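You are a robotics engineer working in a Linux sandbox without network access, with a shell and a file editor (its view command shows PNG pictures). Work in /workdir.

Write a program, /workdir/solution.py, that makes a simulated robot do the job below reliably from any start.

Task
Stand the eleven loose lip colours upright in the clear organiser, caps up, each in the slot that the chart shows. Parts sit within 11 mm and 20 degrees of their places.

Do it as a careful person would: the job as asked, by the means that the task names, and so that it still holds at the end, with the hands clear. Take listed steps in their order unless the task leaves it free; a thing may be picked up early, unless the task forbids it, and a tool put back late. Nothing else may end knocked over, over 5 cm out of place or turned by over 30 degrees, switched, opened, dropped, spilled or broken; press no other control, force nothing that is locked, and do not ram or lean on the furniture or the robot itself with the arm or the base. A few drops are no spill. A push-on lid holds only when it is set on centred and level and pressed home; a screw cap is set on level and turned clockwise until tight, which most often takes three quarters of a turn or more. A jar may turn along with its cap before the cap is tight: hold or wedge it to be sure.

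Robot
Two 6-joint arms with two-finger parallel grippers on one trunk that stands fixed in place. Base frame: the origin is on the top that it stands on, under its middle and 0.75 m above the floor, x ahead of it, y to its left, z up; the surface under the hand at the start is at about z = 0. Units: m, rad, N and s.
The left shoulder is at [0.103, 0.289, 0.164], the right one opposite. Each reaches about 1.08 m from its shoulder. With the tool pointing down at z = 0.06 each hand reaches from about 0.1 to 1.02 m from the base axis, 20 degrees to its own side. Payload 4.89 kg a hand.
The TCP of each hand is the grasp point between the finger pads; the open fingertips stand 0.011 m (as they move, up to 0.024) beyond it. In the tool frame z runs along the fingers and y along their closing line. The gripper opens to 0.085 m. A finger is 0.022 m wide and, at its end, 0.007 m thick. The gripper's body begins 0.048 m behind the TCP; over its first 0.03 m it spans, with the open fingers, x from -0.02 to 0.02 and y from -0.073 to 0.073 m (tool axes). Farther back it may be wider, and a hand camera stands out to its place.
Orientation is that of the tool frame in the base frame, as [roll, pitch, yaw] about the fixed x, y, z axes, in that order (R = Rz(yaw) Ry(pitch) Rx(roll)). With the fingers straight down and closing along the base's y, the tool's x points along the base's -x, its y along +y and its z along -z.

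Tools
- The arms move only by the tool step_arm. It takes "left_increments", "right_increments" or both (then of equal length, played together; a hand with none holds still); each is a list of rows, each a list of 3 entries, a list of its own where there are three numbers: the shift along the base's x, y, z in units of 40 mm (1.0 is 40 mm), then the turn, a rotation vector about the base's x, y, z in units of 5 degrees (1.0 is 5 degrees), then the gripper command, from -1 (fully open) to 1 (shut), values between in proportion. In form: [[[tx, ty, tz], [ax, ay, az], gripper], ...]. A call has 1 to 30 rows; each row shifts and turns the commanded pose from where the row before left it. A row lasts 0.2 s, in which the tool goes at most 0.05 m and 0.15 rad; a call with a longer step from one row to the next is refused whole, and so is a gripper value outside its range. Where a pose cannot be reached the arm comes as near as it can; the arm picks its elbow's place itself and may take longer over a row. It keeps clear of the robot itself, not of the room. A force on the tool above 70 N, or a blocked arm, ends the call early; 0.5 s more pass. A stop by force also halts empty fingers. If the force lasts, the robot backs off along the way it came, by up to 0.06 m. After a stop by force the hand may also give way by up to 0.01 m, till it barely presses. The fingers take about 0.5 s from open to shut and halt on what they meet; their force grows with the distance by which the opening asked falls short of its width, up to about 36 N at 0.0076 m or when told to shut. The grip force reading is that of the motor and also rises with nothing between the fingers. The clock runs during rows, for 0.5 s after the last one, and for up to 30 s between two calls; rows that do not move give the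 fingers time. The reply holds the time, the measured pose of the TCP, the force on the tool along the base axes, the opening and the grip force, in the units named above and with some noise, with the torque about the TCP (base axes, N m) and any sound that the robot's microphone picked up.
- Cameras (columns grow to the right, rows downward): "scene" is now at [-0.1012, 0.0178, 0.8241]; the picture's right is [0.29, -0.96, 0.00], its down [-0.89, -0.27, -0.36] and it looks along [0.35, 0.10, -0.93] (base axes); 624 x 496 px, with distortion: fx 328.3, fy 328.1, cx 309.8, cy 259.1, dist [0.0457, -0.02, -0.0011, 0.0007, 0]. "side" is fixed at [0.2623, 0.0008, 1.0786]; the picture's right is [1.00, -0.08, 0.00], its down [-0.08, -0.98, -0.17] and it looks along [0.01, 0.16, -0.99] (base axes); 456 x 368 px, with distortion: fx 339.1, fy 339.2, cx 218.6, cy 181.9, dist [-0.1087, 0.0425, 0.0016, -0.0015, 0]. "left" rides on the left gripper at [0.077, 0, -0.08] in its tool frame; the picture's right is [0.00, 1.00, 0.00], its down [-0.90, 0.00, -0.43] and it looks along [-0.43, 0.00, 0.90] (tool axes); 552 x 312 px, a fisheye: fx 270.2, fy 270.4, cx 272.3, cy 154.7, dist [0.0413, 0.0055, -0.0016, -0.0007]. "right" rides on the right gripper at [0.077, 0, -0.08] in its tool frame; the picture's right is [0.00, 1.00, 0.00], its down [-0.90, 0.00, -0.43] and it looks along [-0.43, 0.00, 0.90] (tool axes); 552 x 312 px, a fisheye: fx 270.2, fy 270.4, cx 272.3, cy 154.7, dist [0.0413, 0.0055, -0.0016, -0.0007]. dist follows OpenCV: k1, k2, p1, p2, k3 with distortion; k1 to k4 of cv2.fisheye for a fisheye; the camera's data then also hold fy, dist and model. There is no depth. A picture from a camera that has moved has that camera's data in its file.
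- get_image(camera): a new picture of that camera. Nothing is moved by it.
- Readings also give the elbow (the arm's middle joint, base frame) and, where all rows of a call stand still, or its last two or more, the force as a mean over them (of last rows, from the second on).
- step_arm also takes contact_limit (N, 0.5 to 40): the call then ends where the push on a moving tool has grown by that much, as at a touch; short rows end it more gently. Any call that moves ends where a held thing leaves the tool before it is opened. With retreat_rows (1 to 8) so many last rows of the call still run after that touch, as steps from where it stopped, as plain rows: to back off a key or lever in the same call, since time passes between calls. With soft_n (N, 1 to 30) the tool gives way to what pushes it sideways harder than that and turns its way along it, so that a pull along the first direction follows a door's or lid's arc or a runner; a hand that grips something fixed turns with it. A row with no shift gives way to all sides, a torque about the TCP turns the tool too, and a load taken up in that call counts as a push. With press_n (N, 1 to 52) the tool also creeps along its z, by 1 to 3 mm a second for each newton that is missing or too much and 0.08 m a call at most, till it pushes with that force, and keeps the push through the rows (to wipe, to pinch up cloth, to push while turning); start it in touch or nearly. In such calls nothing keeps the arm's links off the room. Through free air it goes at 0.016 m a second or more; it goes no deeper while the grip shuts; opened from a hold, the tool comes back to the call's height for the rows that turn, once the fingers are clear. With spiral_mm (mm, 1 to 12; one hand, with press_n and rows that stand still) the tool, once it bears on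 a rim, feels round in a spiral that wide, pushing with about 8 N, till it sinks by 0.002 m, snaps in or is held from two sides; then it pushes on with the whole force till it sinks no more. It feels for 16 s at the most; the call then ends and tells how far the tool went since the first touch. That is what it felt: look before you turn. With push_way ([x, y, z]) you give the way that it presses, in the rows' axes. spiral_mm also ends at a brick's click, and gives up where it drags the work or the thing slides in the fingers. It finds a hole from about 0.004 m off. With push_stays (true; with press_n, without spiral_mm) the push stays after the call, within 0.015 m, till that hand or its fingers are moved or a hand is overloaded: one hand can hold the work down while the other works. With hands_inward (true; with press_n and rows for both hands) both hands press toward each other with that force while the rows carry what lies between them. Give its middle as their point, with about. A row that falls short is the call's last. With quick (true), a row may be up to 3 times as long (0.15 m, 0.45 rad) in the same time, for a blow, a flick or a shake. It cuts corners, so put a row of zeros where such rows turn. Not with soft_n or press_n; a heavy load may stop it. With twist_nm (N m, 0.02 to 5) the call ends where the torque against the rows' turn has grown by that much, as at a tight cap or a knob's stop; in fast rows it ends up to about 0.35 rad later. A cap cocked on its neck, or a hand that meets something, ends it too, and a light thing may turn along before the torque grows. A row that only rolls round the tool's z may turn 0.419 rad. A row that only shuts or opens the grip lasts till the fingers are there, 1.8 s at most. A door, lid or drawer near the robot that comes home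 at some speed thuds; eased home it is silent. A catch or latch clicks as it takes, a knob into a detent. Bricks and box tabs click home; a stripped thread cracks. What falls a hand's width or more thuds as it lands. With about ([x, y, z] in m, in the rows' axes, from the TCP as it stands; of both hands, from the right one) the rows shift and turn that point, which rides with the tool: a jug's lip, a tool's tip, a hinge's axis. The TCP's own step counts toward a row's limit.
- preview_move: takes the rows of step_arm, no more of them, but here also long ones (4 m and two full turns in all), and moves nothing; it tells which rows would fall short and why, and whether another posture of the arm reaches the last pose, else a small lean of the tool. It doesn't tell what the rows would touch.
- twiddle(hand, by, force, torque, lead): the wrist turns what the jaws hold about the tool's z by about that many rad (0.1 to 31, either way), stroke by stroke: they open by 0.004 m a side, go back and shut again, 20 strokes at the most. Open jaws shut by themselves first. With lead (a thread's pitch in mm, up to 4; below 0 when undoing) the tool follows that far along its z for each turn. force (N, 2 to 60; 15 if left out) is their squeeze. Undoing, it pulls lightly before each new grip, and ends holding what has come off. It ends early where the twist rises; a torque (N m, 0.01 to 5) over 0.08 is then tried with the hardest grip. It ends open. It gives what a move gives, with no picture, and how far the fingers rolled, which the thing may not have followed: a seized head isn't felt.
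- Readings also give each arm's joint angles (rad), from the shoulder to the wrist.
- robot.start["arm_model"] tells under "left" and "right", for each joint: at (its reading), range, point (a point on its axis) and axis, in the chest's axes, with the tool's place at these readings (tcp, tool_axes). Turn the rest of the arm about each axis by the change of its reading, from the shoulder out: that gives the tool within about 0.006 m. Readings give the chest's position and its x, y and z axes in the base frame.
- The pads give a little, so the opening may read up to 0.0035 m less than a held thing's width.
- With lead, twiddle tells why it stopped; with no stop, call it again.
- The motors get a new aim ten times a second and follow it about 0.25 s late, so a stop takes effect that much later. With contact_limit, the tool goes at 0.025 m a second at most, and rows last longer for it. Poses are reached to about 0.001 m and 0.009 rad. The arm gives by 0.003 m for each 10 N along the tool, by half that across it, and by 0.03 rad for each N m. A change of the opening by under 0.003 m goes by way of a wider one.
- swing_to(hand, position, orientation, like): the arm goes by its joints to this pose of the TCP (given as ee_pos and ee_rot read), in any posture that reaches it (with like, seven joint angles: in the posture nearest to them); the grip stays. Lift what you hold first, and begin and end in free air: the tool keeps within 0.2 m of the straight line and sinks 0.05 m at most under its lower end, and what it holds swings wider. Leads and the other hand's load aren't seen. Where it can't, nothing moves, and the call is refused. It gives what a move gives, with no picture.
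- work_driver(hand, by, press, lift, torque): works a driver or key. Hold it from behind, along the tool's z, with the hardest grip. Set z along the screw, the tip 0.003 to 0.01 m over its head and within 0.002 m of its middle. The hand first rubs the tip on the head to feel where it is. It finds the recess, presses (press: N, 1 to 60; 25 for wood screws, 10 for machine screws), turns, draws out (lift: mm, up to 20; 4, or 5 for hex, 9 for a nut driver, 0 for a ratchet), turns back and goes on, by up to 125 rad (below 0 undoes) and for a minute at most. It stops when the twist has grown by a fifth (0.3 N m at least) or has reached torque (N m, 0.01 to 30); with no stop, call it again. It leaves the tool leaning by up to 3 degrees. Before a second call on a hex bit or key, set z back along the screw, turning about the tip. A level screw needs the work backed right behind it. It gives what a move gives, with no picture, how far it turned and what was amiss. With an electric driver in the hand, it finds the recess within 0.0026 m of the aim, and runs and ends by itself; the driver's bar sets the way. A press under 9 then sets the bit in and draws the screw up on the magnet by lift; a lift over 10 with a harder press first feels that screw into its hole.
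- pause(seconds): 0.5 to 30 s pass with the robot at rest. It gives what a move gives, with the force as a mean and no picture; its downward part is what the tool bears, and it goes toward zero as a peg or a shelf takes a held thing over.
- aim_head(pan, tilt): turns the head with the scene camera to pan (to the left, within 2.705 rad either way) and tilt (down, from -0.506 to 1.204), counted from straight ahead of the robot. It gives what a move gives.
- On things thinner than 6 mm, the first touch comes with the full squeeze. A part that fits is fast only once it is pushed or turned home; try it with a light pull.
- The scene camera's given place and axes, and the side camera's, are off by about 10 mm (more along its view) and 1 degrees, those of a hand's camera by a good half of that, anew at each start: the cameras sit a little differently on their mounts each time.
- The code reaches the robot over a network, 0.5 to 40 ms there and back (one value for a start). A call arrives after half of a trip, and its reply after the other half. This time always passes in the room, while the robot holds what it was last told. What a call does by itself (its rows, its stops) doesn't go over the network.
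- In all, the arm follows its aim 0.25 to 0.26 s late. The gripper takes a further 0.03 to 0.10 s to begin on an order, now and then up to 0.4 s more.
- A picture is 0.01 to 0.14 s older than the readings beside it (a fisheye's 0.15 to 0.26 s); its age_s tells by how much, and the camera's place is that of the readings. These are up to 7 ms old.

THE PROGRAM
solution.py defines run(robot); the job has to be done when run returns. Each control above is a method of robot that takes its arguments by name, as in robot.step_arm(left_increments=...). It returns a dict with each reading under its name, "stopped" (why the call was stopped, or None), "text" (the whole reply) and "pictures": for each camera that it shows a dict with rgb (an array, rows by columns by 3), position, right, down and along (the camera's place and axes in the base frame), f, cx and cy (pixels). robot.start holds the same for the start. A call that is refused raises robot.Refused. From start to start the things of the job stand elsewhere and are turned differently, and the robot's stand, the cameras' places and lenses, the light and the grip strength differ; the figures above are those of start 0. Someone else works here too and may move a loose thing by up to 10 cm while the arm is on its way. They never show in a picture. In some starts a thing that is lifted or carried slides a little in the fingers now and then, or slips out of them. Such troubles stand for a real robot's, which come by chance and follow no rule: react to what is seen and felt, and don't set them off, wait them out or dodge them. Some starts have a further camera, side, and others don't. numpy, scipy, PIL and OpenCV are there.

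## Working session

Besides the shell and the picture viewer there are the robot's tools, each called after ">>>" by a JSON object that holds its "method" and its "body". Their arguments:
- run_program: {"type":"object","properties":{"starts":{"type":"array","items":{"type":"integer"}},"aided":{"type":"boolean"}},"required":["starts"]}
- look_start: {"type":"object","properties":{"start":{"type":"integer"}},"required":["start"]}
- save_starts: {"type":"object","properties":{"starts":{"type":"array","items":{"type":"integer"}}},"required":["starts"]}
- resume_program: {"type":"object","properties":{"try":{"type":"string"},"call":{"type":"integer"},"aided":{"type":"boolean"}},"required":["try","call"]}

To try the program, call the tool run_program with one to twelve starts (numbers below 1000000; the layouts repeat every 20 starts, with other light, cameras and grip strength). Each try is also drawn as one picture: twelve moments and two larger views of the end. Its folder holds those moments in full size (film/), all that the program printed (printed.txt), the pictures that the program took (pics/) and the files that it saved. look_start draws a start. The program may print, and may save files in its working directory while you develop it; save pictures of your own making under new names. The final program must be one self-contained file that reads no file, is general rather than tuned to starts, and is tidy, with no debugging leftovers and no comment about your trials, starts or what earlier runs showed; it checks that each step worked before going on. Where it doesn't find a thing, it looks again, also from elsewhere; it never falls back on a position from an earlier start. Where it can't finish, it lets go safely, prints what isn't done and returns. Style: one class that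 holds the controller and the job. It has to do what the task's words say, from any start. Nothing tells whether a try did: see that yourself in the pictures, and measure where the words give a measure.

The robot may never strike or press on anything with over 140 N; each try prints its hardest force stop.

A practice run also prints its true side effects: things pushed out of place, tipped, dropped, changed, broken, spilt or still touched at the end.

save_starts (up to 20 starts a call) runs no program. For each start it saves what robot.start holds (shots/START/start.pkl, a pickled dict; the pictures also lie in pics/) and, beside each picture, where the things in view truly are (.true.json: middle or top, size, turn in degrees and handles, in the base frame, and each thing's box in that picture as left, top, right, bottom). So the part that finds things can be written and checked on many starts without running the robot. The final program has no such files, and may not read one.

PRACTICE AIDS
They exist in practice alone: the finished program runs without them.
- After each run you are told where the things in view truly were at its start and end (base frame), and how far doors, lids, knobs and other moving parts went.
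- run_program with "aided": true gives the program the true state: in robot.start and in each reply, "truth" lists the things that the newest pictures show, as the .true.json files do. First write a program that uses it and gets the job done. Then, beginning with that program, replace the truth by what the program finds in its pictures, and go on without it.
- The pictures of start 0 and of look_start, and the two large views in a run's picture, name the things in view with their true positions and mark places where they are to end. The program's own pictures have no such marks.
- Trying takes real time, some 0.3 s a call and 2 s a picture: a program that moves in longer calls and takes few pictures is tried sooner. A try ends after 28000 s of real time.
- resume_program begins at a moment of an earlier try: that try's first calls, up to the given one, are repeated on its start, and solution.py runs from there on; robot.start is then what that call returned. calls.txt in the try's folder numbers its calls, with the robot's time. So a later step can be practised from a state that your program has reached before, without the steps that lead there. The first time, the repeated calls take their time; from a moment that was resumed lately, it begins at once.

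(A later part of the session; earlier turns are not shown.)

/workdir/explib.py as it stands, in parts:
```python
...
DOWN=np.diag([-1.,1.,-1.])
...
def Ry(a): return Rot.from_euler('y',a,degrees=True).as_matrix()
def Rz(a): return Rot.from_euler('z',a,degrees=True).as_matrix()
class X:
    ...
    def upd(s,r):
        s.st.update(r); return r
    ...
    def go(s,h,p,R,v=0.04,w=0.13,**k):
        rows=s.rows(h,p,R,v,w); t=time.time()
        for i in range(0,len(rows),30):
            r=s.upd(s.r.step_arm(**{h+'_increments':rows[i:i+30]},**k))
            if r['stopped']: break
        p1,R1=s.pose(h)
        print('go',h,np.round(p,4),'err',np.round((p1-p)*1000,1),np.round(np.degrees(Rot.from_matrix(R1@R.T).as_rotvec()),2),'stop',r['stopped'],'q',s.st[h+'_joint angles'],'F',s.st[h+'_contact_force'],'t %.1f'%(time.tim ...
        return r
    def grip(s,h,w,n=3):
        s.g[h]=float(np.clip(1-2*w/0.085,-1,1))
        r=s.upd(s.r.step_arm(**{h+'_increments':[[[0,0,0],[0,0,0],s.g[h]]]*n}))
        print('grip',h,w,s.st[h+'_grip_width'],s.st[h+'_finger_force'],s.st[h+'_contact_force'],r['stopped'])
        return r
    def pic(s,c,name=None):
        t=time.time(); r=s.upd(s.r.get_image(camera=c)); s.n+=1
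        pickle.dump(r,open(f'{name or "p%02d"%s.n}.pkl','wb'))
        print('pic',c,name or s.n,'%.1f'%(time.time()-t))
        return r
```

>>> {"method": "run_program", "body": {"starts": [0], "aided": true}}

```text
start 0: the program ran to its end; ended at 20 s after 24 calls; force stops 0; side effects: none; picture: runs/003_start0/film.png
truly, at the start (base frame, m): slim nude lip gloss middle [0.263, -0.059, 0.007], turned -83.0 degrees; coral lip gloss middle [0.273, -0.154, 0.007], turned -78.0 degrees; spare mauve lip gloss middle [0.226, 0.137, 0.008], turned -103.0 degrees; rose lip gloss middle [0.243, 0.231, 0.007], turned -79.0 degrees; grey lip gloss middle [0.273, 0.089, 0.008], turned -81.0 degrees; lilac lip gloss middle [0.226, -0.218, 0.008], turned -109.0 degrees; black lipstick middle [0.215, 0.032, 0.014], turned 130.0 degrees; blush pink lip gloss middle [0.244, -0.101, 0.009], turned -89.0 degrees; yellow lip gloss middle [0.23, 0.285, 0.011], turned -98.0 degrees; spare cherry lip gloss middle [0.258, -0.014, 0.008], turned -83.0 degrees; red and white lipstick middle [0.336, 0.19, 0.015], turned -33.0 degrees; pink rosette lip gloss wand middle [0.427, -0.074, 0.102], turned -90.0 degrees; dark teal lip gloss wand middle [0.427, -0.047, 0.103], turned -90.0 degrees; plum lip gloss wand middle [0.427, -0.022, 0.103], turned -90.0 degrees; brick-red lip gloss wand middle [0.428, -0.13, 0.095], turned -90.0 degrees; beige square lip gloss wand middle [0.427, 0.0, 0.103], turned -90.0 degrees
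truly, at the end (base frame, m): slim nude lip gloss middle [0.263, -0.059, 0.007], turned -83.0 degrees; coral lip gloss middle [0.273, -0.154, 0.007], turned -78.0 degrees; spare mauve lip gloss middle [0.226, 0.137, 0.008], turned -103.0 degrees; rose lip gloss middle [0.243, 0.231, 0.007], turned -79.0 degrees; grey lip gloss middle [0.273, 0.089, 0.008], turned -81.0 degrees; lilac lip gloss middle [0.226, -0.218, 0.008], turned -109.0 degrees; black lipstick middle [0.215, 0.032, 0.014], turned 130.0 degrees; blush pink lip gloss middle [0.244, -0.101, 0.009], turned -89.0 degrees; yellow lip gloss middle [0.23, 0.285, 0.011], turned -98.0 degrees; spare cherry lip gloss middle [0.258, -0.014, 0.008], turned -83.0 degrees; red and white lipstick middle [0.336, 0.19, 0.015], turned -33.0 degrees; beige square lip gloss wand middle [0.427, 0.0, 0.103], turned -90.0 degrees; square dusty pink lip gloss wand middle [0.401, -0.001, 0.079], turned -90.0 degrees; red and white lipstick cap middle [0.336, 0.19, 0.052], turned -33.0 degrees; plum lip gloss wand middle [0.427, -0.022, 0.103], turned -90.0 degrees; square mauve-pink lip gloss wand middle [0.401, -0.027, 0.078], turned -90.0 degrees
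 [0.022, 0.022, 0.058], 'yaw': -98.0, 'tilt': 90, 'foot_top_z': [0.0, 0.022]}, {'name': 'spare cherry lip gloss', 'centre': [0.258, -0.014, 0.008], 'size': [0.015, 0.015, 0.073], 'yaw': -83.0, 'tilt': 90, 'foot_top_z': [0.0, 0.015]}, {'name': 'red and white lipstick', 'centre': [0.336, 0.19, 0.015], 'size': [0.02, 0.02, 0.03], 'yaw': -33.0, 'tilt': 0, 'foot_top_z': [0.0, 0.03]}, {'name': 'red and white lipstick cap', 'centre': [0.336, 0.19, 0.052], 'size': [0.02, 0.02, 0.042], 'yaw': -33.0, 'tilt': 0, 'foot_top_z': [0.031, 0.073]}, {'name': 'black lipstick cap', 'centre': [0.215, 0.032, 0.049], 'size': [0.019, 0.019, 0.041], 'yaw': 130.0, 'tilt': 0, 'foot_top_z': [0.028, 0.069]}, {'name': 'spare mauve lip gloss wand', 'centre': [0.202, 0.142, 0.008], 'size': [0.015, 0.015, 0.078], 'yaw': -103.0, 'tilt': 90, 'foot_top_z': [0.0, 0.015]}, {'name': 'grey lip gloss wand', 'centre': [0.24, 0.084, 0.008], 'size': [0.017, 0.017, 0.083], 'yaw': -81.0, 'tilt': 90, 'foot_top_z': [0.0, 0.017]}, {'name': 'rose lip gloss wand', 'centre': [0.221, 0.226, 0.007], 'size': [0.013, 0.013, 0.074], 'yaw': -79.0, 'tilt': 90, 'foot_top_z': [0.0, 0.013]}]
go left [ 0.22 -0.08  0.22] err [-1.2 -1.1 -2.6] [ 0.21 -0.23  0.09] stop None q [1.009, 0.091, 0.0, 1.813, 1.902, 1.574, 1.011] F [-0.5, -0.4, 0.1] t 1.9 []
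pic left 2 2.3
go left [ 0.32  -0.065  0.2  ] err [ 2.4  0.8 -0.3] [-0.61  0.11  0.09] stop None q [0.824, 0.159, 0.0, 1.785, 1.95, 1.562, 0.826] F [0.3, -0.6, -0.4] t 1.4 []
pic left 3 3.4
go left [ 0.38  -0.065  0.2  ] err [0.4 1.9 1.5] [ 0.09 -0.18  0.06] stop None q [0.663, 0.34, 0.0, 1.511, 1.573, 1.363, 0.634] F [-0.3, -0.2, -0.1] t 1.5 []
pic left 4 2.8
go left [ 0.33  -0.065  0.16 ] err [-0.6 -0.3 -0.8] [ 0.15  0.02 -0.35] stop None q [1.096, 0.276, 0.0, 2.107, 2.813, 2.25, 0.935] F [-0.9, 0.1, -1.0] t 2.7 []
pic left 5 2.6
pic scene 6 2.1
pic side 7 1.4
go left [ 0.33  -0.065  0.11 ] err [-0.8 -0.9  0.8] [ 0.15 -0.03  0.12] stop None q [1.1, 0.38, 0.0, 2.136, 2.939, 2.255, 0.948] F [0.3, -0.2, 0.3] t 1.2 []
pic left 8 2.4
go left [0.33 0.12 0.25] err [ 0.8 -0.6  1.1] [0.02 0.02 0.06] stop None q [0.813, -0.314, 0.0, 2.428, 2.716, 2.11, 0.641] F [0.0, 0.2, 0.8] t 2.1 []
pic left 9 2.9
grip left 0.015 0.0158 0.0 [0.7, -0.2, -0.3] None
pic left 10 2.6
grip left 0.0 0.0 28.9 [0.2, -0.3, -0.5] None
pic left 11 3.0
left hand would fall short: row 1 (row 1: the arm would meet the robot's body; short by 0.108 m and 0.0 rad; no clear posture reaches the last pose from here)
```

```bash
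cd /workdir; ls runs/003_start0 runs/003_start0/*/ | head -80; cut -c1-600 runs/003_start0/printed.txt | head -50; cat runs/003_start0/calls.txt | cut -c1-150 | head -30; cat > mont.py <<'E'
import sys,cv2,numpy as np,pickle
# mont.py out cols scale files...
out,cols,sc=sys.argv[1],int(sys.argv[2]),float(sys.argv[3])
ims=[]
for f in sys.argv[4:]:
    if f.endswith('.pkl'):
        im=list(pickle.load(open(f,'rb'))['pictures'].values())[0]['rgb'][:,:,::-1].copy()
    else: im=cv2.imread(f)
    im=cv2.resize(im,None,fx=sc,fy=sc,interpolation=cv2.INTER_CUBIC if sc>=1 else cv2.INTER_AREA)
    cv2.putText(im,f.split('/')[-1][:-4],(4,14),0,0.5,(0,255,255),1)
    ims.append(im)
h=max(i.shape[0] for i in ims); w=max(i.shape[1] for i in ims)
ims=[cv2.copyMakeBorder(i,0,h-i.shape[0],0,w-i.shape[1],0) for i in ims]
while len(ims)%cols: ims.append(np.zeros_like(ims[0]))
cv2.imwrite(out,np.vstack([np.hstack(ims[k:k+cols]) for k in range(0,len(ims),cols)]))
E
python3 mont.py tmp/a.png 2 1.75 runs/003_start0/p0{1,2,3,4,5,8}.pkl
```

```text
runs/003_start0:
calls.txt
film
film.png
p01.pkl
p02.pkl
p03.pkl
p04.pkl
p05.pkl
p06.pkl
p07.pkl
p08.pkl
p09.pkl
p10.pkl
p11.pkl
pics
printed.txt
solution.py

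runs/003_start0/film/:
00_0s.png
01_0s.png
02_5s.png
03_5s.png
04_11s.png
05_11s.png
06_14s.png
07_14s.png
08_20s.png
09_20s.png
10_20s.png
11_20s.png

runs/003_start0/pics/:
000_left.json
000_left.png
000_right.json
000_right.png
000_scene.json
000_scene.png
000_side.json
000_side.png
006_left.json
006_left.png
008_left.json
008_left.png
011_left.json
011_left.png
013_left.json
013_left.png
015_left.json
015_left.png
016_scene.json
016_scene.png
017_side.json
017_side.png
019_left.json
019_left.png
021_left.json
021_left.png
023_left.json
023_left.png
026_left.json
026_left.png
/workdir/runs/003_start0 2
['slim nude lip gloss', 'coral lip gloss', 'spare mauve lip gloss', 'rose lip gloss', 'grey lip gloss', 'lilac lip gloss', 'black lipstick', 'blush pink lip gloss', 'yellow lip gloss', 'spare cherry lip gloss', 'red and white lipstick', 'pink rosette lip gloss wand', 'dark teal lip gloss wand', 'plum lip gloss wand', 'brick-red lip gloss wand', 'beige square lip gloss wand']
go right [ 0.45 -0.15  0.4 ] err [-1.5  1.2  1.9] [ 0.21 -0.17 -0.02] stop None q [0.321, -0.082, 0.0, 1.51, 1.433, 1.569, 0.321] F [-0.2, -0.2, -0.4] t 1.9 []
clock: 1.6
left_ee_pos: [0.522, 0.4306, 0.3632]
left_ee_rot: [-3.141, 0.0, -3.142]
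left_contact_force: [-0.4, 0.6, 0.5]
left_moment: [0.02, 0.0, -0.03]
left_grip_width: 0.0849
left_finger_force: 0.1
left_joint angles: [-0.318, -0.115, 0.0, 1.637, 1.522, 1.571, -0.318]
left_elbow: [0.0156, 0.3962, 0.5849]
right_ee_pos: [0.4485, -0.1488, 0.4019]
right_ee_rot: [3.138, 0.003, -3.142]
right_contact_force: [-0.2, -0.2, -0.4]
right_moment: [0.0, -0.04, 0.02]
right_grip_width: 0.0852
right_finger_force: 0.0
right_joint angles: [0.321, -0.082, 0.0, 1.51, 1.433, 1.569, 0.321]
right_elbow: [0.0286, -0.4241, 0.5892]
right joints allow a turn about the tool's z of: [2.618, -3.316]
chest position: [-0.0, -0.0001, 0.1639]
chest axes: [[1.0, -0.0001, 0.0], [0.0001, 1.0, 0.0], [0.0, 0.0, 1.0]]
head pan, tilt: [0.293, 1.201]
go right [ 0.35 -0.45  0.4 ] err [ 1.6  0.1 -2.4] [-0.21 -0.    0.02] stop None q [-0.574, -0.532, 0.0, 1.82, 1.29, 1.574, -0.574] F [-0.5, -0.5, -0.7] t 2.4 []
go left [0.35 0.35 0.42] err [-0.2 -2.   1.2] [ 0.21 -0.29 -0.03] stop None q [-0.22, -0.504, 0.0, 1.747, 1.248, 1.573, -0.222] F [-0.1, 0.2, 0.3] t 1.7 []
go left [0.22 0.15 0.22] err [ 0.2  2.2 -0.1] [ 0.09  0.52 -0.02] stop None q [0.585, -0.494, 0.0, 2.258, 1.758, 1.567, 0.586] F [0.1, -0.4, 0.5] t 3.6 []
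pic left 1 2.3
taken
['stopped', 'text', 'taken', 'truth', 'pictures']
[{'name': 'slim nude lip gloss', 'centre': [0.263, -0.059, 0.007], 'size': [0.013, 0.013, 0.084], 'yaw': -83.0, 'tilt': 90, 'foot_top_z': [0.0, 0.013]}, {'name': 'coral lip gloss', 'centre': [0.273, -0.154, 0.007], 'size': [0.014, 0.014, 0.069], 'yaw': -78.0, 'tilt': 90, 'foot_top_z': [0.0, 0.014]}, {'name': 'spare mauve lip gloss', 'centre': [0.226, 0.137, 0.008], 'size': [0.015, 0.015, 0.073], 'yaw': -103.0, 'tilt': 90, 'foot_top_z': [0.0, 0.015]}, {'name': 'rose lip gloss', 'centre': [0.243, 0.231, 0.007], 'size': [0.013, 0.013, 0.07], 'yaw': -79.0, 'tilt': 90, 'foot_top_z': [0.0, 0.013]}, 
go left [ 0.22 -0.08  0.22] err [-1.2 -1.1 -2.6] [ 0.21 -0.23  0.09] stop None q [1.009, 0.091, 0.0, 1.813, 1.902, 1.574, 1.011] F [-0.5, -0.4, 0.1] t 1.9 []
pic left 2 2.3
go left [ 0.32  -0.065  0.2  ] err [ 2.4  0.8 -0.3] [-0.61  0.11  0.09] stop None q [0.824, 0.159, 0.0, 1.785, 1.95, 1.562, 0.826] F [0.3, -0.6, -0.4] t 1.4 []
pic left 3 3.4
go left [ 0.38  -0.065  0.2  ] err [0.4 1.9 1.5] [ 0.09 -0.18  0.06] stop None q [0.663, 0.34, 0.0, 1.511, 1.573, 1.363, 0.634] F [-0.3, -0.2, -0.1] t 1.5 []
pic left 4 2.8
go left [ 0.33  -0.065  0.16 ] err [-0.6 -0.3 -0.8] [ 0.15  0.02 -0.35] stop None q [1.096, 0.276, 0.0, 2.107, 2.813, 2.25, 0.935] F [-0.9, 0.1, -1.0] t 2.7 []
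pic left 5 2.6
pic scene 6 2.1
pic side 7 1.4
go left [ 0.33  -0.065  0.11 ] err [-0.8 -0.9  0.8] [ 0.15 -0.03  0.12] stop None q [1.1, 0.38, 0.0, 2.136, 2.939, 2.255, 0.948] F [0.3, -0.2, 0.3] t 1.2 []
pic left 8 2.4
go left [0.33 0.12 0.25] err [ 0.8 -0.6  1.1] [0.02 0.02 0.06] stop None q [0.813, -0.314, 0.0, 2.428, 2.716, 2.11, 0.641] F [0.0, 0.2, 0.8] t 2.1 []
pic left 9 2.9
grip left 0.015 0.0158 0.0 [0.7, -0.2, -0.3] None
pic left 10 2.6
grip left 0.0 0.0 28.9 [0.2, -0.3, -0.5] None
pic left 11 3.0
left hand would fall short: row 1 (row 1: the arm would meet the robot's body; short by 0.108 m and 0.0 rad; no clear posture reaches the last pose from here)
1 1.6 s step_arm
2 3.9 s step_arm
3 5.4 s step_arm
4 7.6 s step_arm
5 7.7 s get_image
6 9.4 s step_arm
7 9.4 s get_image
8 10.6 s step_arm
9 10.6 s get_image
10 11.8 s step_arm
11 11.8 s get_image
12 14.2 s step_arm
13 14.3 s get_image
14 14.3 s get_image
15 14.4 s get_image
16 15.3 s step_arm
17 15.4 s get_image
18 17.1 s step_arm
19 17.1 s get_image
20 18.7 s step_arm
21 18.7 s get_image
22 20.1 s step_arm
23 20.1 s get_image
24 20.1 s preview_move
```

View /workdir/tmp/a.png

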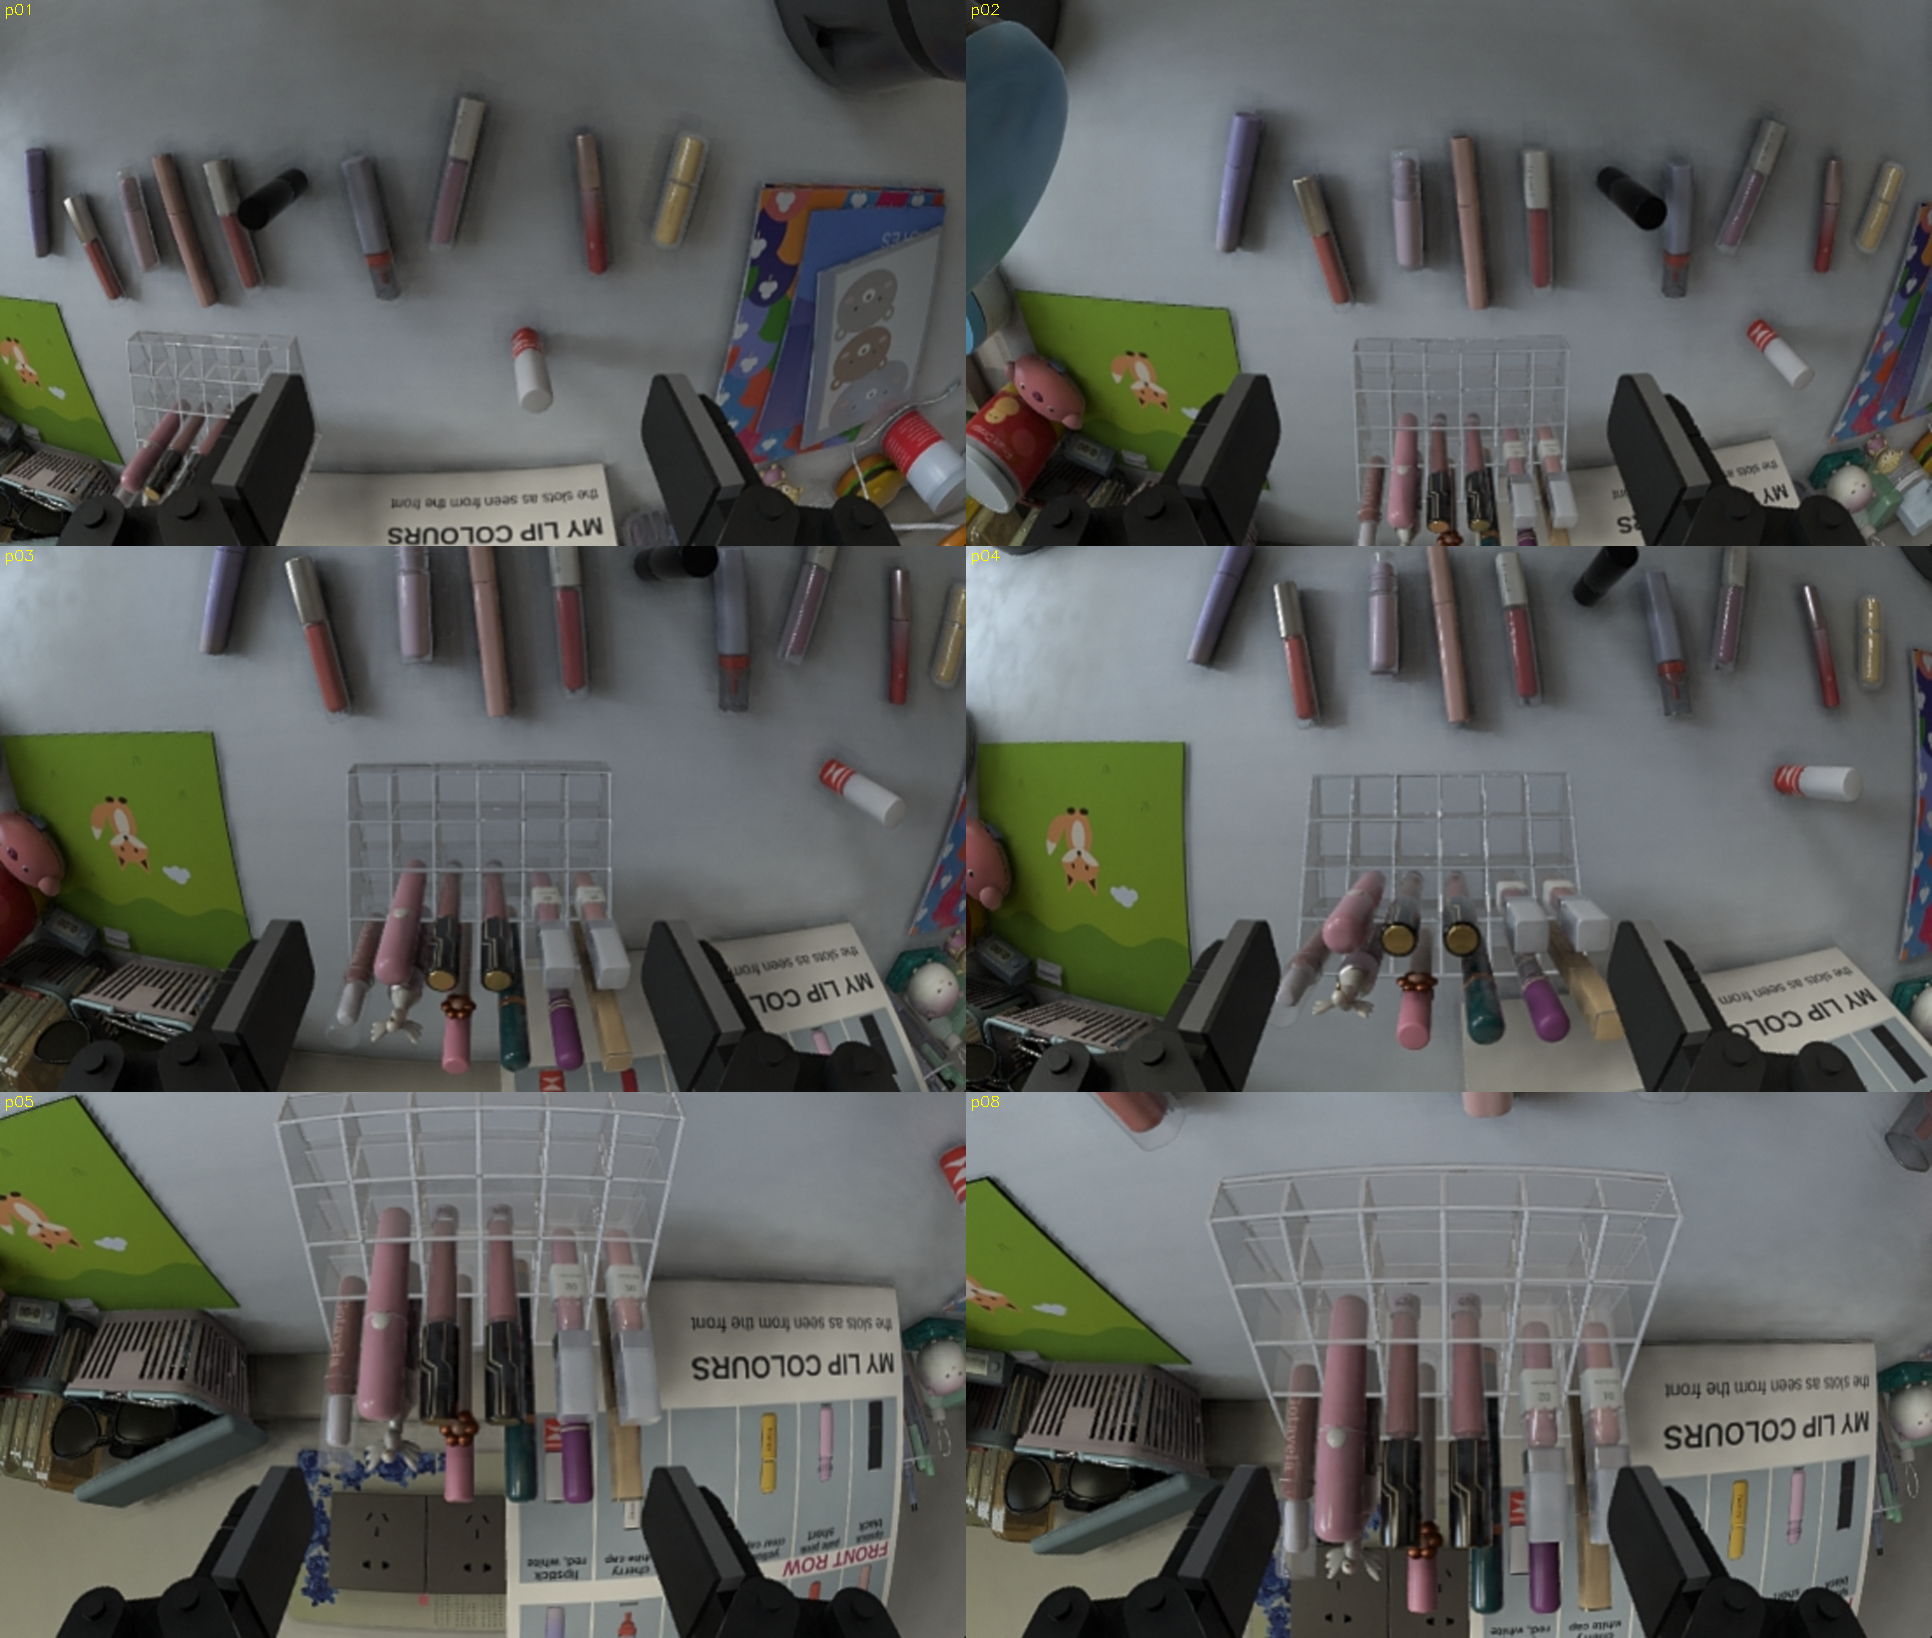

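```bash
cd /workdir; python3 mont.py tmp/a.png 2 1.6 runs/003_start0/p{09,10,11,07}.pkl; python3 - <<'E'
import pickle,glob
T={}
for f in sorted(glob.glob('runs/003_start0/p*.pkl')):
    r=pickle.load(open(f,'rb'))
    for t in r['truth']:
        T[t['name']]=t
for n,t in T.items():
    print(n,t['centre'],t.get('size'),t.get('yaw'),t.get('foot_top_z'))
print({k:v for k,v in r['pictures']['left'].items() if k!='rgb'})
E
```

```text
slim nude lip gloss [0.263, -0.059, 0.007] [0.013, 0.013, 0.084] -83.0 [0.0, 0.013]
coral lip gloss [0.273, -0.154, 0.007] [0.014, 0.014, 0.069] -78.0 [0.0, 0.014]
spare mauve lip gloss [0.226, 0.137, 0.008] [0.015, 0.015, 0.073] -103.0 [0.0, 0.015]
rose lip gloss [0.243, 0.231, 0.007] [0.013, 0.013, 0.07] -79.0 [0.0, 0.013]
grey lip gloss [0.273, 0.089, 0.008] [0.017, 0.017, 0.044] -81.0 [0.0, 0.017]
lilac lip gloss [0.226, -0.218, 0.008] [0.017, 0.017, 0.072] -109.0 [-0.001, 0.018]
black lipstick [0.215, 0.032, 0.014] [0.019, 0.019, 0.028] 130.0 [0.0, 0.028]
blush pink lip gloss [0.244, -0.101, 0.009] [0.018, 0.018, 0.06] -89.0 [0.0, 0.018]
yellow lip gloss [0.23, 0.285, 0.011] [0.022, 0.022, 0.058] -98.0 [0.0, 0.022]
spare cherry lip gloss [0.258, -0.014, 0.008] [0.015, 0.015, 0.073] -83.0 [0.0, 0.015]
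red and white lipstick [0.336, 0.19, 0.015] [0.02, 0.02, 0.03] -33.0 [0.0, 0.03]
red and white lipstick cap [0.336, 0.19, 0.052] [0.02, 0.02, 0.042] -33.0 [0.031, 0.073]
black lipstick cap [0.215, 0.032, 0.049] [0.019, 0.019, 0.041] 130.0 [0.028, 0.069]
spare mauve lip gloss wand [0.202, 0.142, 0.008] [0.015, 0.015, 0.078] -103.0 [0.0, 0.015]
grey lip gloss wand [0.24, 0.084, 0.008] [0.017, 0.017, 0.083] -81.0 [0.0, 0.017]
rose lip gloss wand [0.221, 0.226, 0.007] [0.013, 0.013, 0.074] -79.0 [0.0, 0.013]
blush pink lip gloss wand [0.224, -0.101, 0.009] [0.017, 0.017, 0.062] -89.0 [0.0, 0.018]
slim nude lip gloss wand [0.234, -0.062, 0.007] [0.013, 0.013, 0.092] -83.0 [0.0, 0.013]
black-capped terracotta lip gloss wand [0.402, -0.081, 0.078] [0.016, 0.016, 0.081] -90.0 [0.038, 0.118]
spare cherry lip gloss wand [0.234, -0.017, 0.008] [0.015, 0.015, 0.078] -83.0 [0.0, 0.015]
dark teal lip gloss wand [0.427, -0.047, 0.103] [0.014, 0.014, 0.091] -90.0 [0.057, 0.148]
black-capped rosewood lip gloss wand [0.401, -0.055, 0.078] [0.016, 0.016, 0.081] -90.0 [0.038, 0.118]
pink rosette lip gloss wand [0.427, -0.074, 0.102] [0.016, 0.017, 0.09] -90.0 [0.057, 0.147]
square mauve-pink lip gloss wand [0.401, -0.027, 0.078] [0.015, 0.015, 0.078] -90.0 [0.039, 0.117]
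plum lip gloss wand [0.427, -0.022, 0.103] [0.013, 0.013, 0.092] -90.0 [0.057, 0.149]
pink pearl lip gloss wand [0.402, -0.105, 0.077] [0.018, 0.018, 0.081] -90.0 [0.037, 0.117]
black-capped rosewood lip gloss [0.401, -0.055, 0.052] [0.015, 0.015, 0.071] -90.0 [0.016, 0.087]
beige square lip gloss wand [0.427, 0.0, 0.103] [0.012, 0.012, 0.093] -90.0 [0.057, 0.149]
square dusty pink lip gloss wand [0.401, -0.001, 0.079] [0.015, 0.015, 0.08] -90.0 [0.039, 0.119]
{'position': array([0.2203, 0.1193, 0.2535]), 'right': array([-1.0e-04,  1.0e+00,  3.9e-03]), 'down': array([ 0.3352, -0.0037,  0.9422]), 'along': array([ 0.9422,  0.0014, -0.3351]), 'f': 270.2, 'cx': 272.3, 'cy': 154.7, 'fy': 270.4, 'dist': array([ 0.0413,  0.0055, -0.0016, -0.0007]), 'model': 'fisheye', 'age_s': 0.229}
```

View /workdir/tmp/a.png

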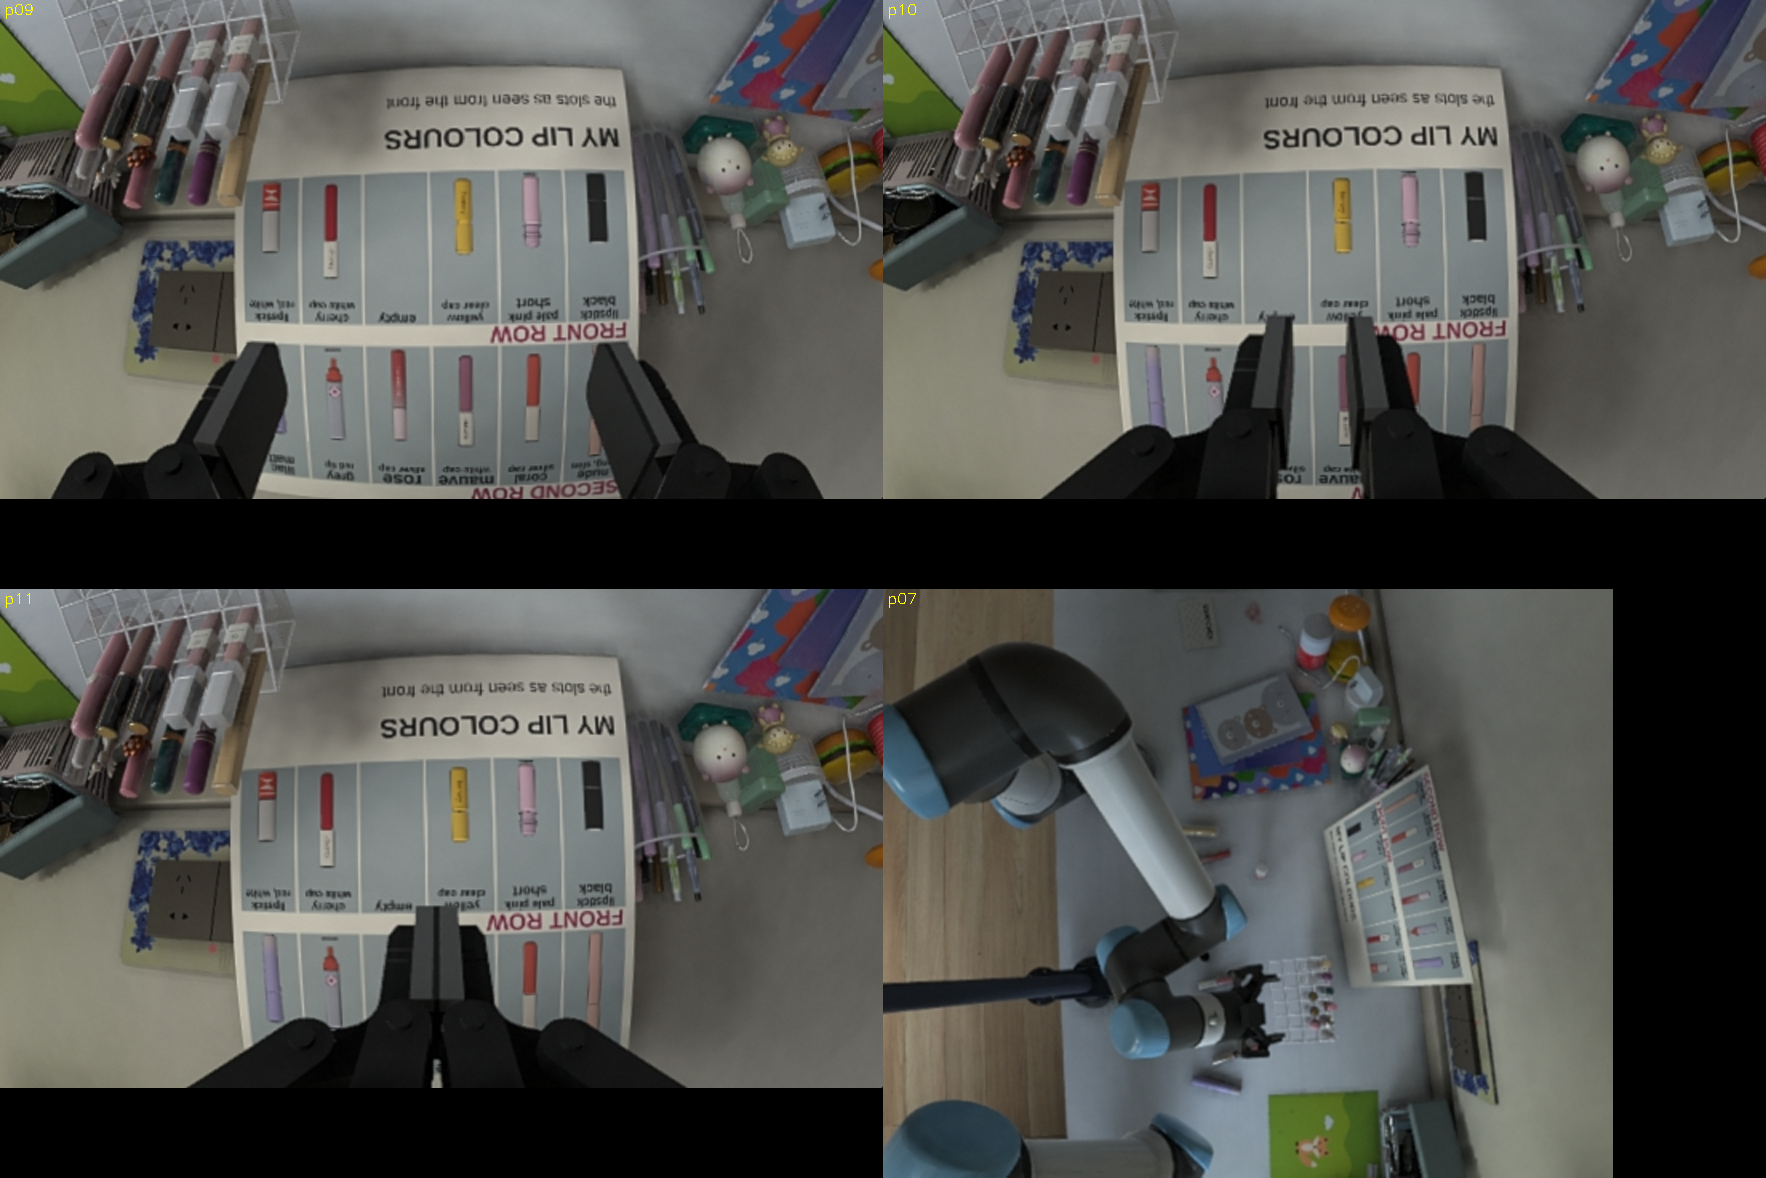

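```bash
cd /workdir; python3 - <<'E'
import re
s=open('explib.py').read()
s=s.replace("""        t=time.time(); r=s.upd(s.r.get_image(camera=c)); s.n+=1
""","""        t=time.time(); s.upd(s.r.pause(seconds=0.5)); r=s.upd(s.r.get_image(camera=c)); s.n+=1
        r['state']={k:v for k,v in s.st.items() if k not in('pictures','text','truth')}
""")
s+='''    def aim(s,h,target,dist,yaw,tilt,**k):
        R=Rz(yaw)@Ry(-tilt)@DOWN
        cam=np.array(target)-dist*(R@np.array([-0.43,0,0.903]))
        return s.go(h,cam-R@np.array([0.077,0,-0.08]),R,**k)
'''
open('explib.py','w').write(s)
E
cat explib.py > solution.py; cat >> solution.py <<'E'
def run(robot):
    x=X(robot)
    x.go('right',[0.45,-0.15,0.40],DOWN)
    x.go('right',[0.35,-0.5,0.35],DOWN)
    x.go('left',[0.35,0.35,0.42],DOWN)
    x.go('left',[0.3,0.0,0.25],DOWN)
    O=[0.375,-0.065,0.03]
    for yaw,tilt,d in [(0,0,0.26),(0,-20,0.26),(0,20,0.2),(0,45,0.19),(-40,30,0.21),(-70,0,0.26),(40,0,0.26),(40,25,0.21),(0,10,0.32)]:
        x.aim('left',O,d,yaw,tilt); x.pic('left')
    x.go('left',[0.35,0.12,0.2],Ry(-45)@DOWN)
    x.grip('left',0.015)
    x.go('right',[0.35,-0.2,0.3],DOWN)
    x.aim('right',[0.33,0.12,0.2],0.25,90,45); x.pic('right','g1')
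    x.aim('right',[0.36,0.12,0.19],0.2,90,64); x.pic('right','g2')
    x.go('left',[0.35,0.12,0.2],Rz(-90)@DOWN); x.pic('right','g3')
    x.go('left',[0.35,0.12,0.2],DOWN); x.pic('right','g4')
    x.go('right',[0.35,-0.3,0.3],DOWN)
    x.go('left',[0.39,0.11,0.05],DOWN)
    r=x.go('left',[0.39,0.11,0.01],DOWN,v=0.003,contact_limit=3); print(r['text'])
    x.go('left',[0.39,0.11,0.05],DOWN)
    x.grip('left',0.035)
    r=x.go('left',[0.39,0.11,0.01],DOWN,v=0.003,contact_limit=3); print(r['text'][:300])
    x.go('left',[0.39,0.11,0.05],DOWN)
    x.grip('left',0.015)
    x.go('left',[0.39,0.11,0.05],Rz(90)@Ry(45)@DOWN)
    r=x.go('left',[0.39,0.11,0.01],Rz(90)@Ry(45)@DOWN,v=0.003,contact_limit=3); print(r['text'][:300])
    x.pic('scene','s1')
    x.go('left',[0.39,0.11,0.1],Rz(90)@Ry(45)@DOWN)
    for i in range(4):
        x.grip('left',0.015,1); print(x.st['left_ee_pos'],x.st['left_ee_rot'])
    for i in range(4):
        x.go('left',[0.39,0.11,0.1],Rz(90)@Ry(45)@DOWN)
E
```

```text
(no output)
```

>>> {"method": "run_program", "body": {"starts": [0]}}

```text
start 0: the program ran to its end; ended at 82 s after 67 calls; force stops 0; side effects: none; picture: runs/004_start0/film.png
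truly, at the start (base frame, m): slim nude lip gloss middle [0.263, -0.059, 0.007], turned -83.0 degrees; coral lip gloss middle [0.273, -0.154, 0.007], turned -78.0 degrees; spare mauve lip gloss middle [0.226, 0.137, 0.008], turned -103.0 degrees; rose lip gloss middle [0.243, 0.231, 0.007], turned -79.0 degrees; grey lip gloss middle [0.273, 0.089, 0.008], turned -81.0 degrees; lilac lip gloss middle [0.226, -0.218, 0.008], turned -109.0 degrees; black lipstick middle [0.215, 0.032, 0.014], turned 130.0 degrees; blush pink lip gloss middle [0.244, -0.101, 0.009], turned -89.0 degrees; yellow lip gloss middle [0.23, 0.285, 0.011], turned -98.0 degrees; spare cherry lip gloss middle [0.258, -0.014, 0.008], turned -83.0 degrees; red and white lipstick middle [0.336, 0.19, 0.015], turned -33.0 degrees; pink rosette lip gloss wand middle [0.427, -0.074, 0.102], turned -90.0 degrees; dark teal lip gloss wand middle [0.427, -0.047, 0.103], turned -90.0 degrees; plum lip gloss wand middle [0.427, -0.022, 0.103], turned -90.0 degrees; brick-red lip gloss wand middle [0.428, -0.13, 0.095], turned -90.0 degrees; beige square lip gloss wand middle [0.427, 0.0, 0.103], turned -90.0 degrees
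truly, at the end (base frame, m): slim nude lip gloss middle [0.263, -0.059, 0.007], turned -83.0 degrees; coral lip gloss middle [0.273, -0.154, 0.007], turned -78.0 degrees; spare mauve lip gloss middle [0.226, 0.137, 0.008], turned -103.0 degrees; rose lip gloss middle [0.243, 0.231, 0.007], turned -79.0 degrees; grey lip gloss middle [0.273, 0.089, 0.008], turned -81.0 degrees; lilac lip gloss middle [0.226, -0.218, 0.008], turned -109.0 degrees; black lipstick middle [0.215, 0.032, 0.014], turned 130.0 degrees; blush pink lip gloss middle [0.244, -0.101, 0.009], turned -89.0 degrees; yellow lip gloss middle [0.23, 0.285, 0.011], turned -98.0 degrees; spare cherry lip gloss middle [0.258, -0.014, 0.008], turned -83.0 degrees; red and white lipstick middle [0.336, 0.19, 0.015], turned -33.0 degrees; red and white lipstick cap middle [0.336, 0.19, 0.052], turned -33.0 degrees; square dusty pink lip gloss wand middle [0.401, -0.001, 0.079], turned -90.0 degrees; beige square lip gloss wand middle [0.427, 0.0, 0.103], turned -90.0 degrees; beige square lip gloss middle [0.427, 0.0, 0.074], turned -90.0 degrees; square dusty pink lip gloss middle [0.401, -0.001, 0.054], turned -90.0 degrees
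truly, parts that move: powder compact lid turns from 0 (shut) to 100 (open) degrees: 0.1 at the start, 0.1 to 0.1 on the way, 0.1 at the end
56, 0.23, 0.0, 2.262, 2.492, 1.573, 0.45] F [0.6, 0.4, -0.2] t 3.9 []
clock: 66.3
left_ee_pos: [0.3904, 0.1093, 0.0232]
left_ee_rot: [3.14, -0.002, 3.137]
left_contact_force: [0.6, 0.4, -0.2]
left_moment: [-0.01, -0.01, 0.01]
left_grip_width: 0.0351
left_finger_force: 0.1
left_joint angles: [0.456, 0.23, 0.0, 2.262, 2.492, 1.573, 0.45]
left_elbow: [0.1429, 0.3716, 0.5
go left [0.39 0.11 0.05] err [-1.5  0.3 -0.3] [0.09 0.   0.21] stop None q [0.456, 0.162, 0.0, 2.246, 2.409, 1.573, 0.459] F [-1.3, -0.5, -0.2] t 0.9 []
grip left 0.015 0.015 0.0 [1.2, 0.1, -0.5] None
go left [0.39 0.11 0.05] err [1.  0.  0.6] [-0.21  0.02  0.19] stop None q [0.012, 0.192, 0.0, 2.553, 2.761, 0.782, 1.592] F [-0.5, 0.2, -0.2] t 3.1 []
go left [0.39 0.11 0.01] err [ 0.3  0.5 14.9] [-0.09 -0.02  0.07] stop stopped in row 10 (left hand): the force on the tool changed by as much as was asked; the commanded pose now lies on the row's line, as far along as the tool got q [0.012, 0.291, 0.0, 2.567, 2.871, 0.784, 1.588] F [-0.5, -0.3, 0.4] t 3.7 []
clock: 74.3
left_ee_pos: [0.3903, 0.1105, 0.0249]
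left_ee_rot: [-3.141, -0.787, -1.57]
left_contact_force: [-0.5, -0.3, 0.4]
left_moment: [-0.01, -0.01, 0.01]
left_grip_width: 0.015
left_finger_force: 0.1
left_joint angles: [0.012, 0.291, 0.0, 2.567, 2.871, 0.784, 1.588]
left_elbow: [0.1801, 0.412, 
pic scene s1 3.1
go left [0.39 0.11 0.1 ] err [1.3 0.5 0.8] [ 0.31 -0.07 -0.23] stop None q [0.016, 0.01, 0.0, 2.505, 2.527, 0.791, 1.587] F [-0.5, 0.2, 0.3] t 1.2 []
grip left 0.015 0.015 0.1 [-0.2, -0.8, 0.2] None
[0.3915, 0.1103, 0.1004] [-3.14, -0.782, -1.578]
grip left 0.015 0.015 0.0 [0.6, 0.2, 0.5] None
[0.3915, 0.1103, 0.1004] [-3.14, -0.782, -1.578]
grip left 0.015 0.015 0.1 [-0.1, 0.2, 0.7] None
[0.3915, 0.1103, 0.1004] [-3.14, -0.782, -1.578]
grip left 0.015 0.015 0.0 [-0.6, 0.1, -0.8] None
[0.3915, 0.1103, 0.1004] [-3.14, -0.782, -1.578]
go left [0.39 0.11 0.1 ] err [-0.4 -0.3 -0.6] [ 0.19 -0.06  0.17] stop None q [0.017, 0.012, 0.0, 2.513, 2.546, 0.791, 1.599] F [0.5, 0.4, 0.9] t 0.9 []
go left [0.39 0.11 0.1 ] err [-0.4 -0.3 -0.7] [ 0.19 -0.06  0.17] stop None q [0.017, 0.012, 0.0, 2.513, 2.546, 0.789, 1.599] F [0.3, 0.6, 0.3] t 0.9 []
go left [0.39 0.11 0.1 ] err [0.4 0.1 0.9] [-0.32  0.19 -0.2 ] stop None q [0.012, 0.012, 0.0, 2.508, 2.524, 0.78, 1.583] F [0.6, 0.8, 0.6] t 1.7 []
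go left [0.39 0.11 0.1 ] err [-0.5 -0.5 -0.6] [-0.32  0.19 -0.2 ] stop None q [0.014, 0.014, 0.0, 2.512, 2.532, 0.78, 1.585] F [1.3, 0.3, 0.1] t 1.0 []
```

```bash
cd /workdir; grep -E "^(go|grip)" runs/004_start0/printed.txt | cut -c1-150 | sed -n 5,28p; python3 mont.py tmp/a.png 2 1.7 runs/004_start0/g{1,2,3,4}.pkl; python3 mont.py tmp/b.png 3 1.15 runs/004_start0/p0{1..9}.pkl
```

```text
go left [ 0.3402 -0.065   0.1848] err [-2.7  0.7 -2.9] [-0.09 -0.11 -0.03] stop None q [0.808, 0.194, 0.0, 1.789, 1.986, 1.571, 0.808] F [-0.5, -0.5, 
go left [ 0.3952 -0.065   0.1873] err [ 1.8 -1.2  1. ] [ 0.03  0.4  -0.1 ] stop None q [0.648, 0.382, 0.0, 1.485, 1.58, 1.36, 0.614] F [0.1, 0.0, 0.3]
go left [ 0.3321 -0.065   0.1215] err [-0.1 -0.6  1.4] [ 0.09 -0.23  0.18] stop None q [0.941, 0.243, 0.0, 2.011, 2.466, 1.855, 0.913] F [0.0, -0.5, -
go left [ 0.3069 -0.065   0.0914] err [ 0.4  0.7 -0.7] [-0.06  0.19 -0.38] stop None q [1.136, 0.407, 0.0, 2.169, 2.978, 2.262, 0.984] F [0.1, -0.3, 0
go left [ 0.3242 -0.0224  0.1183] err [-2.1 -0.5  0.5] [-0.37 -0.32  0.16] stop None q [0.798, 0.119, 0.0, 2.36, 3.009, 1.621, 0.087] F [0.0, -0.1, -0
go left [ 0.3631 -0.0323  0.1848] err [1.8 0.1 0.8] [ 0.19 -0.03 -0.22] stop None q [0.731, 0.164, 0.0, 1.813, 1.976, 1.574, -0.494] F [0.1, 0.8, -0.2
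go left [ 0.3483 -0.0874  0.1848] err [ 0.7 -0.7 -2.2] [-0.04  0.19 -0.03] stop None q [0.82, 0.255, 0.0, 1.71, 1.963, 1.567, 1.52] F [0.2, 0.1, -0.7]
go left [ 0.3303 -0.1025  0.1237] err [-1.3  0.1  0.3] [-0.39 -0.23 -0.12] stop None q [1.038, 0.405, 0.0, 1.716, 2.051, 2.0, 1.752] F [0.2, -0.3, -0.
go left [ 0.279  -0.065   0.2253] err [0.4 2.2 0.6] [ 0.37 -0.43 -0.02] stop None q [0.96, 0.07, 0.0, 1.85, 2.019, 1.723, 0.951] F [0.2, 0.1, -0.5] t 
go left [0.35 0.12 0.2 ] err [0.5 0.5 1.2] [-0.23  0.31 -0.32] stop None q [0.757, -0.176, 0.0, 2.501, 2.951, 2.07, 0.59] F [0.8, -0.4, -0.5] t 1.5 []
grip left 0.015 0.015 0.0 [-1.7, -0.1, -0.3] None
go right [ 0.35 -0.2   0.3 ] err [-0.5  2.7  0.6] [-0.44  0.17  0.02] stop None q [0.284, -0.361, 0.0, 1.979, 1.613, 1.576, 0.283] F [0.0, -1.2, 0.4] 
go right [ 0.33   -0.0046  0.2815] err [ 1.3  0.3 -1.2] [-0.02  0.06 -0.  ] stop None q [0.358, -0.274, 0.0, 2.25, 2.313, 0.846, -1.084] F [0.7, 0.0, 
go right [0.36   0.0256 0.226 ] err [-0.1 -0.4  0.9] [-0.17  0.04  0.3 ] stop None q [0.284, 0.044, 0.0, 2.414, 2.969, 0.531, -0.993] F [0.4, 0.3, 0.4
go left [0.35 0.12 0.2 ] err [-0.7 -2.8 -2.1] [ 0.   -0.32  0.01] stop None q [0.485, -0.162, 0.0, 2.108, 1.951, 1.574, -1.087] F [0.4, -0.3, -0.4] t 
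go left [0.35 0.12 0.2 ] err [-0.2 -0.3  0. ] [-0.02 -0.06 -0.21] stop None q [0.476, -0.166, 0.0, 2.107, 1.941, 1.573, 0.475] F [0.4, 0.1, -0.6] t 2.
go right [ 0.35 -0.3   0.3 ] err [-0.3 -0.9 -0.9] [ 0.38 -0.23  0.09] stop None q [-0.058, -0.518, 0.0, 2.07, 1.555, 1.564, -0.061] F [0.0, 0.4, 0.5] 
go left [0.39 0.11 0.05] err [ 0.4  1.  -1.9] [-0.21  0.29  0.21] stop None q [0.449, 0.169, 0.0, 2.244, 2.41, 1.566, 0.452] F [0.0, 0.4, 0.6] t 2.4 [
go left [0.39 0.11 0.01] err [ 1.1 -1.2 14.3] [-0.09 -0.29  0.21] stop stopped in row 11 (left hand): the force on the tool changed by as much as was 
go left [0.39 0.11 0.05] err [-0.9  1.2 -0.9] [ 0.09  0.11 -0.26] stop None q [0.452, 0.166, 0.0, 2.244, 2.409, 1.573, 0.449] F [0.3, 1.0, 0.4] t 0.8 
grip left 0.035 0.0351 0.0 [-0.1, -0.3, -0.7] None
go left [0.39 0.11 0.01] err [ 0.4 -0.7 13.2] [ 0.09  0.11 -0.26] stop stopped in row 12 (left hand): the force on the tool changed by as much as was 
go left [0.39 0.11 0.05] err [-1.5  0.3 -0.3] [0.09 0.   0.21] stop None q [0.456, 0.162, 0.0, 2.246, 2.409, 1.573, 0.459] F [-1.3, -0.5, -0.2] t 0.9 
grip left 0.015 0.015 0.0 [1.2, 0.1, -0.5] None
```

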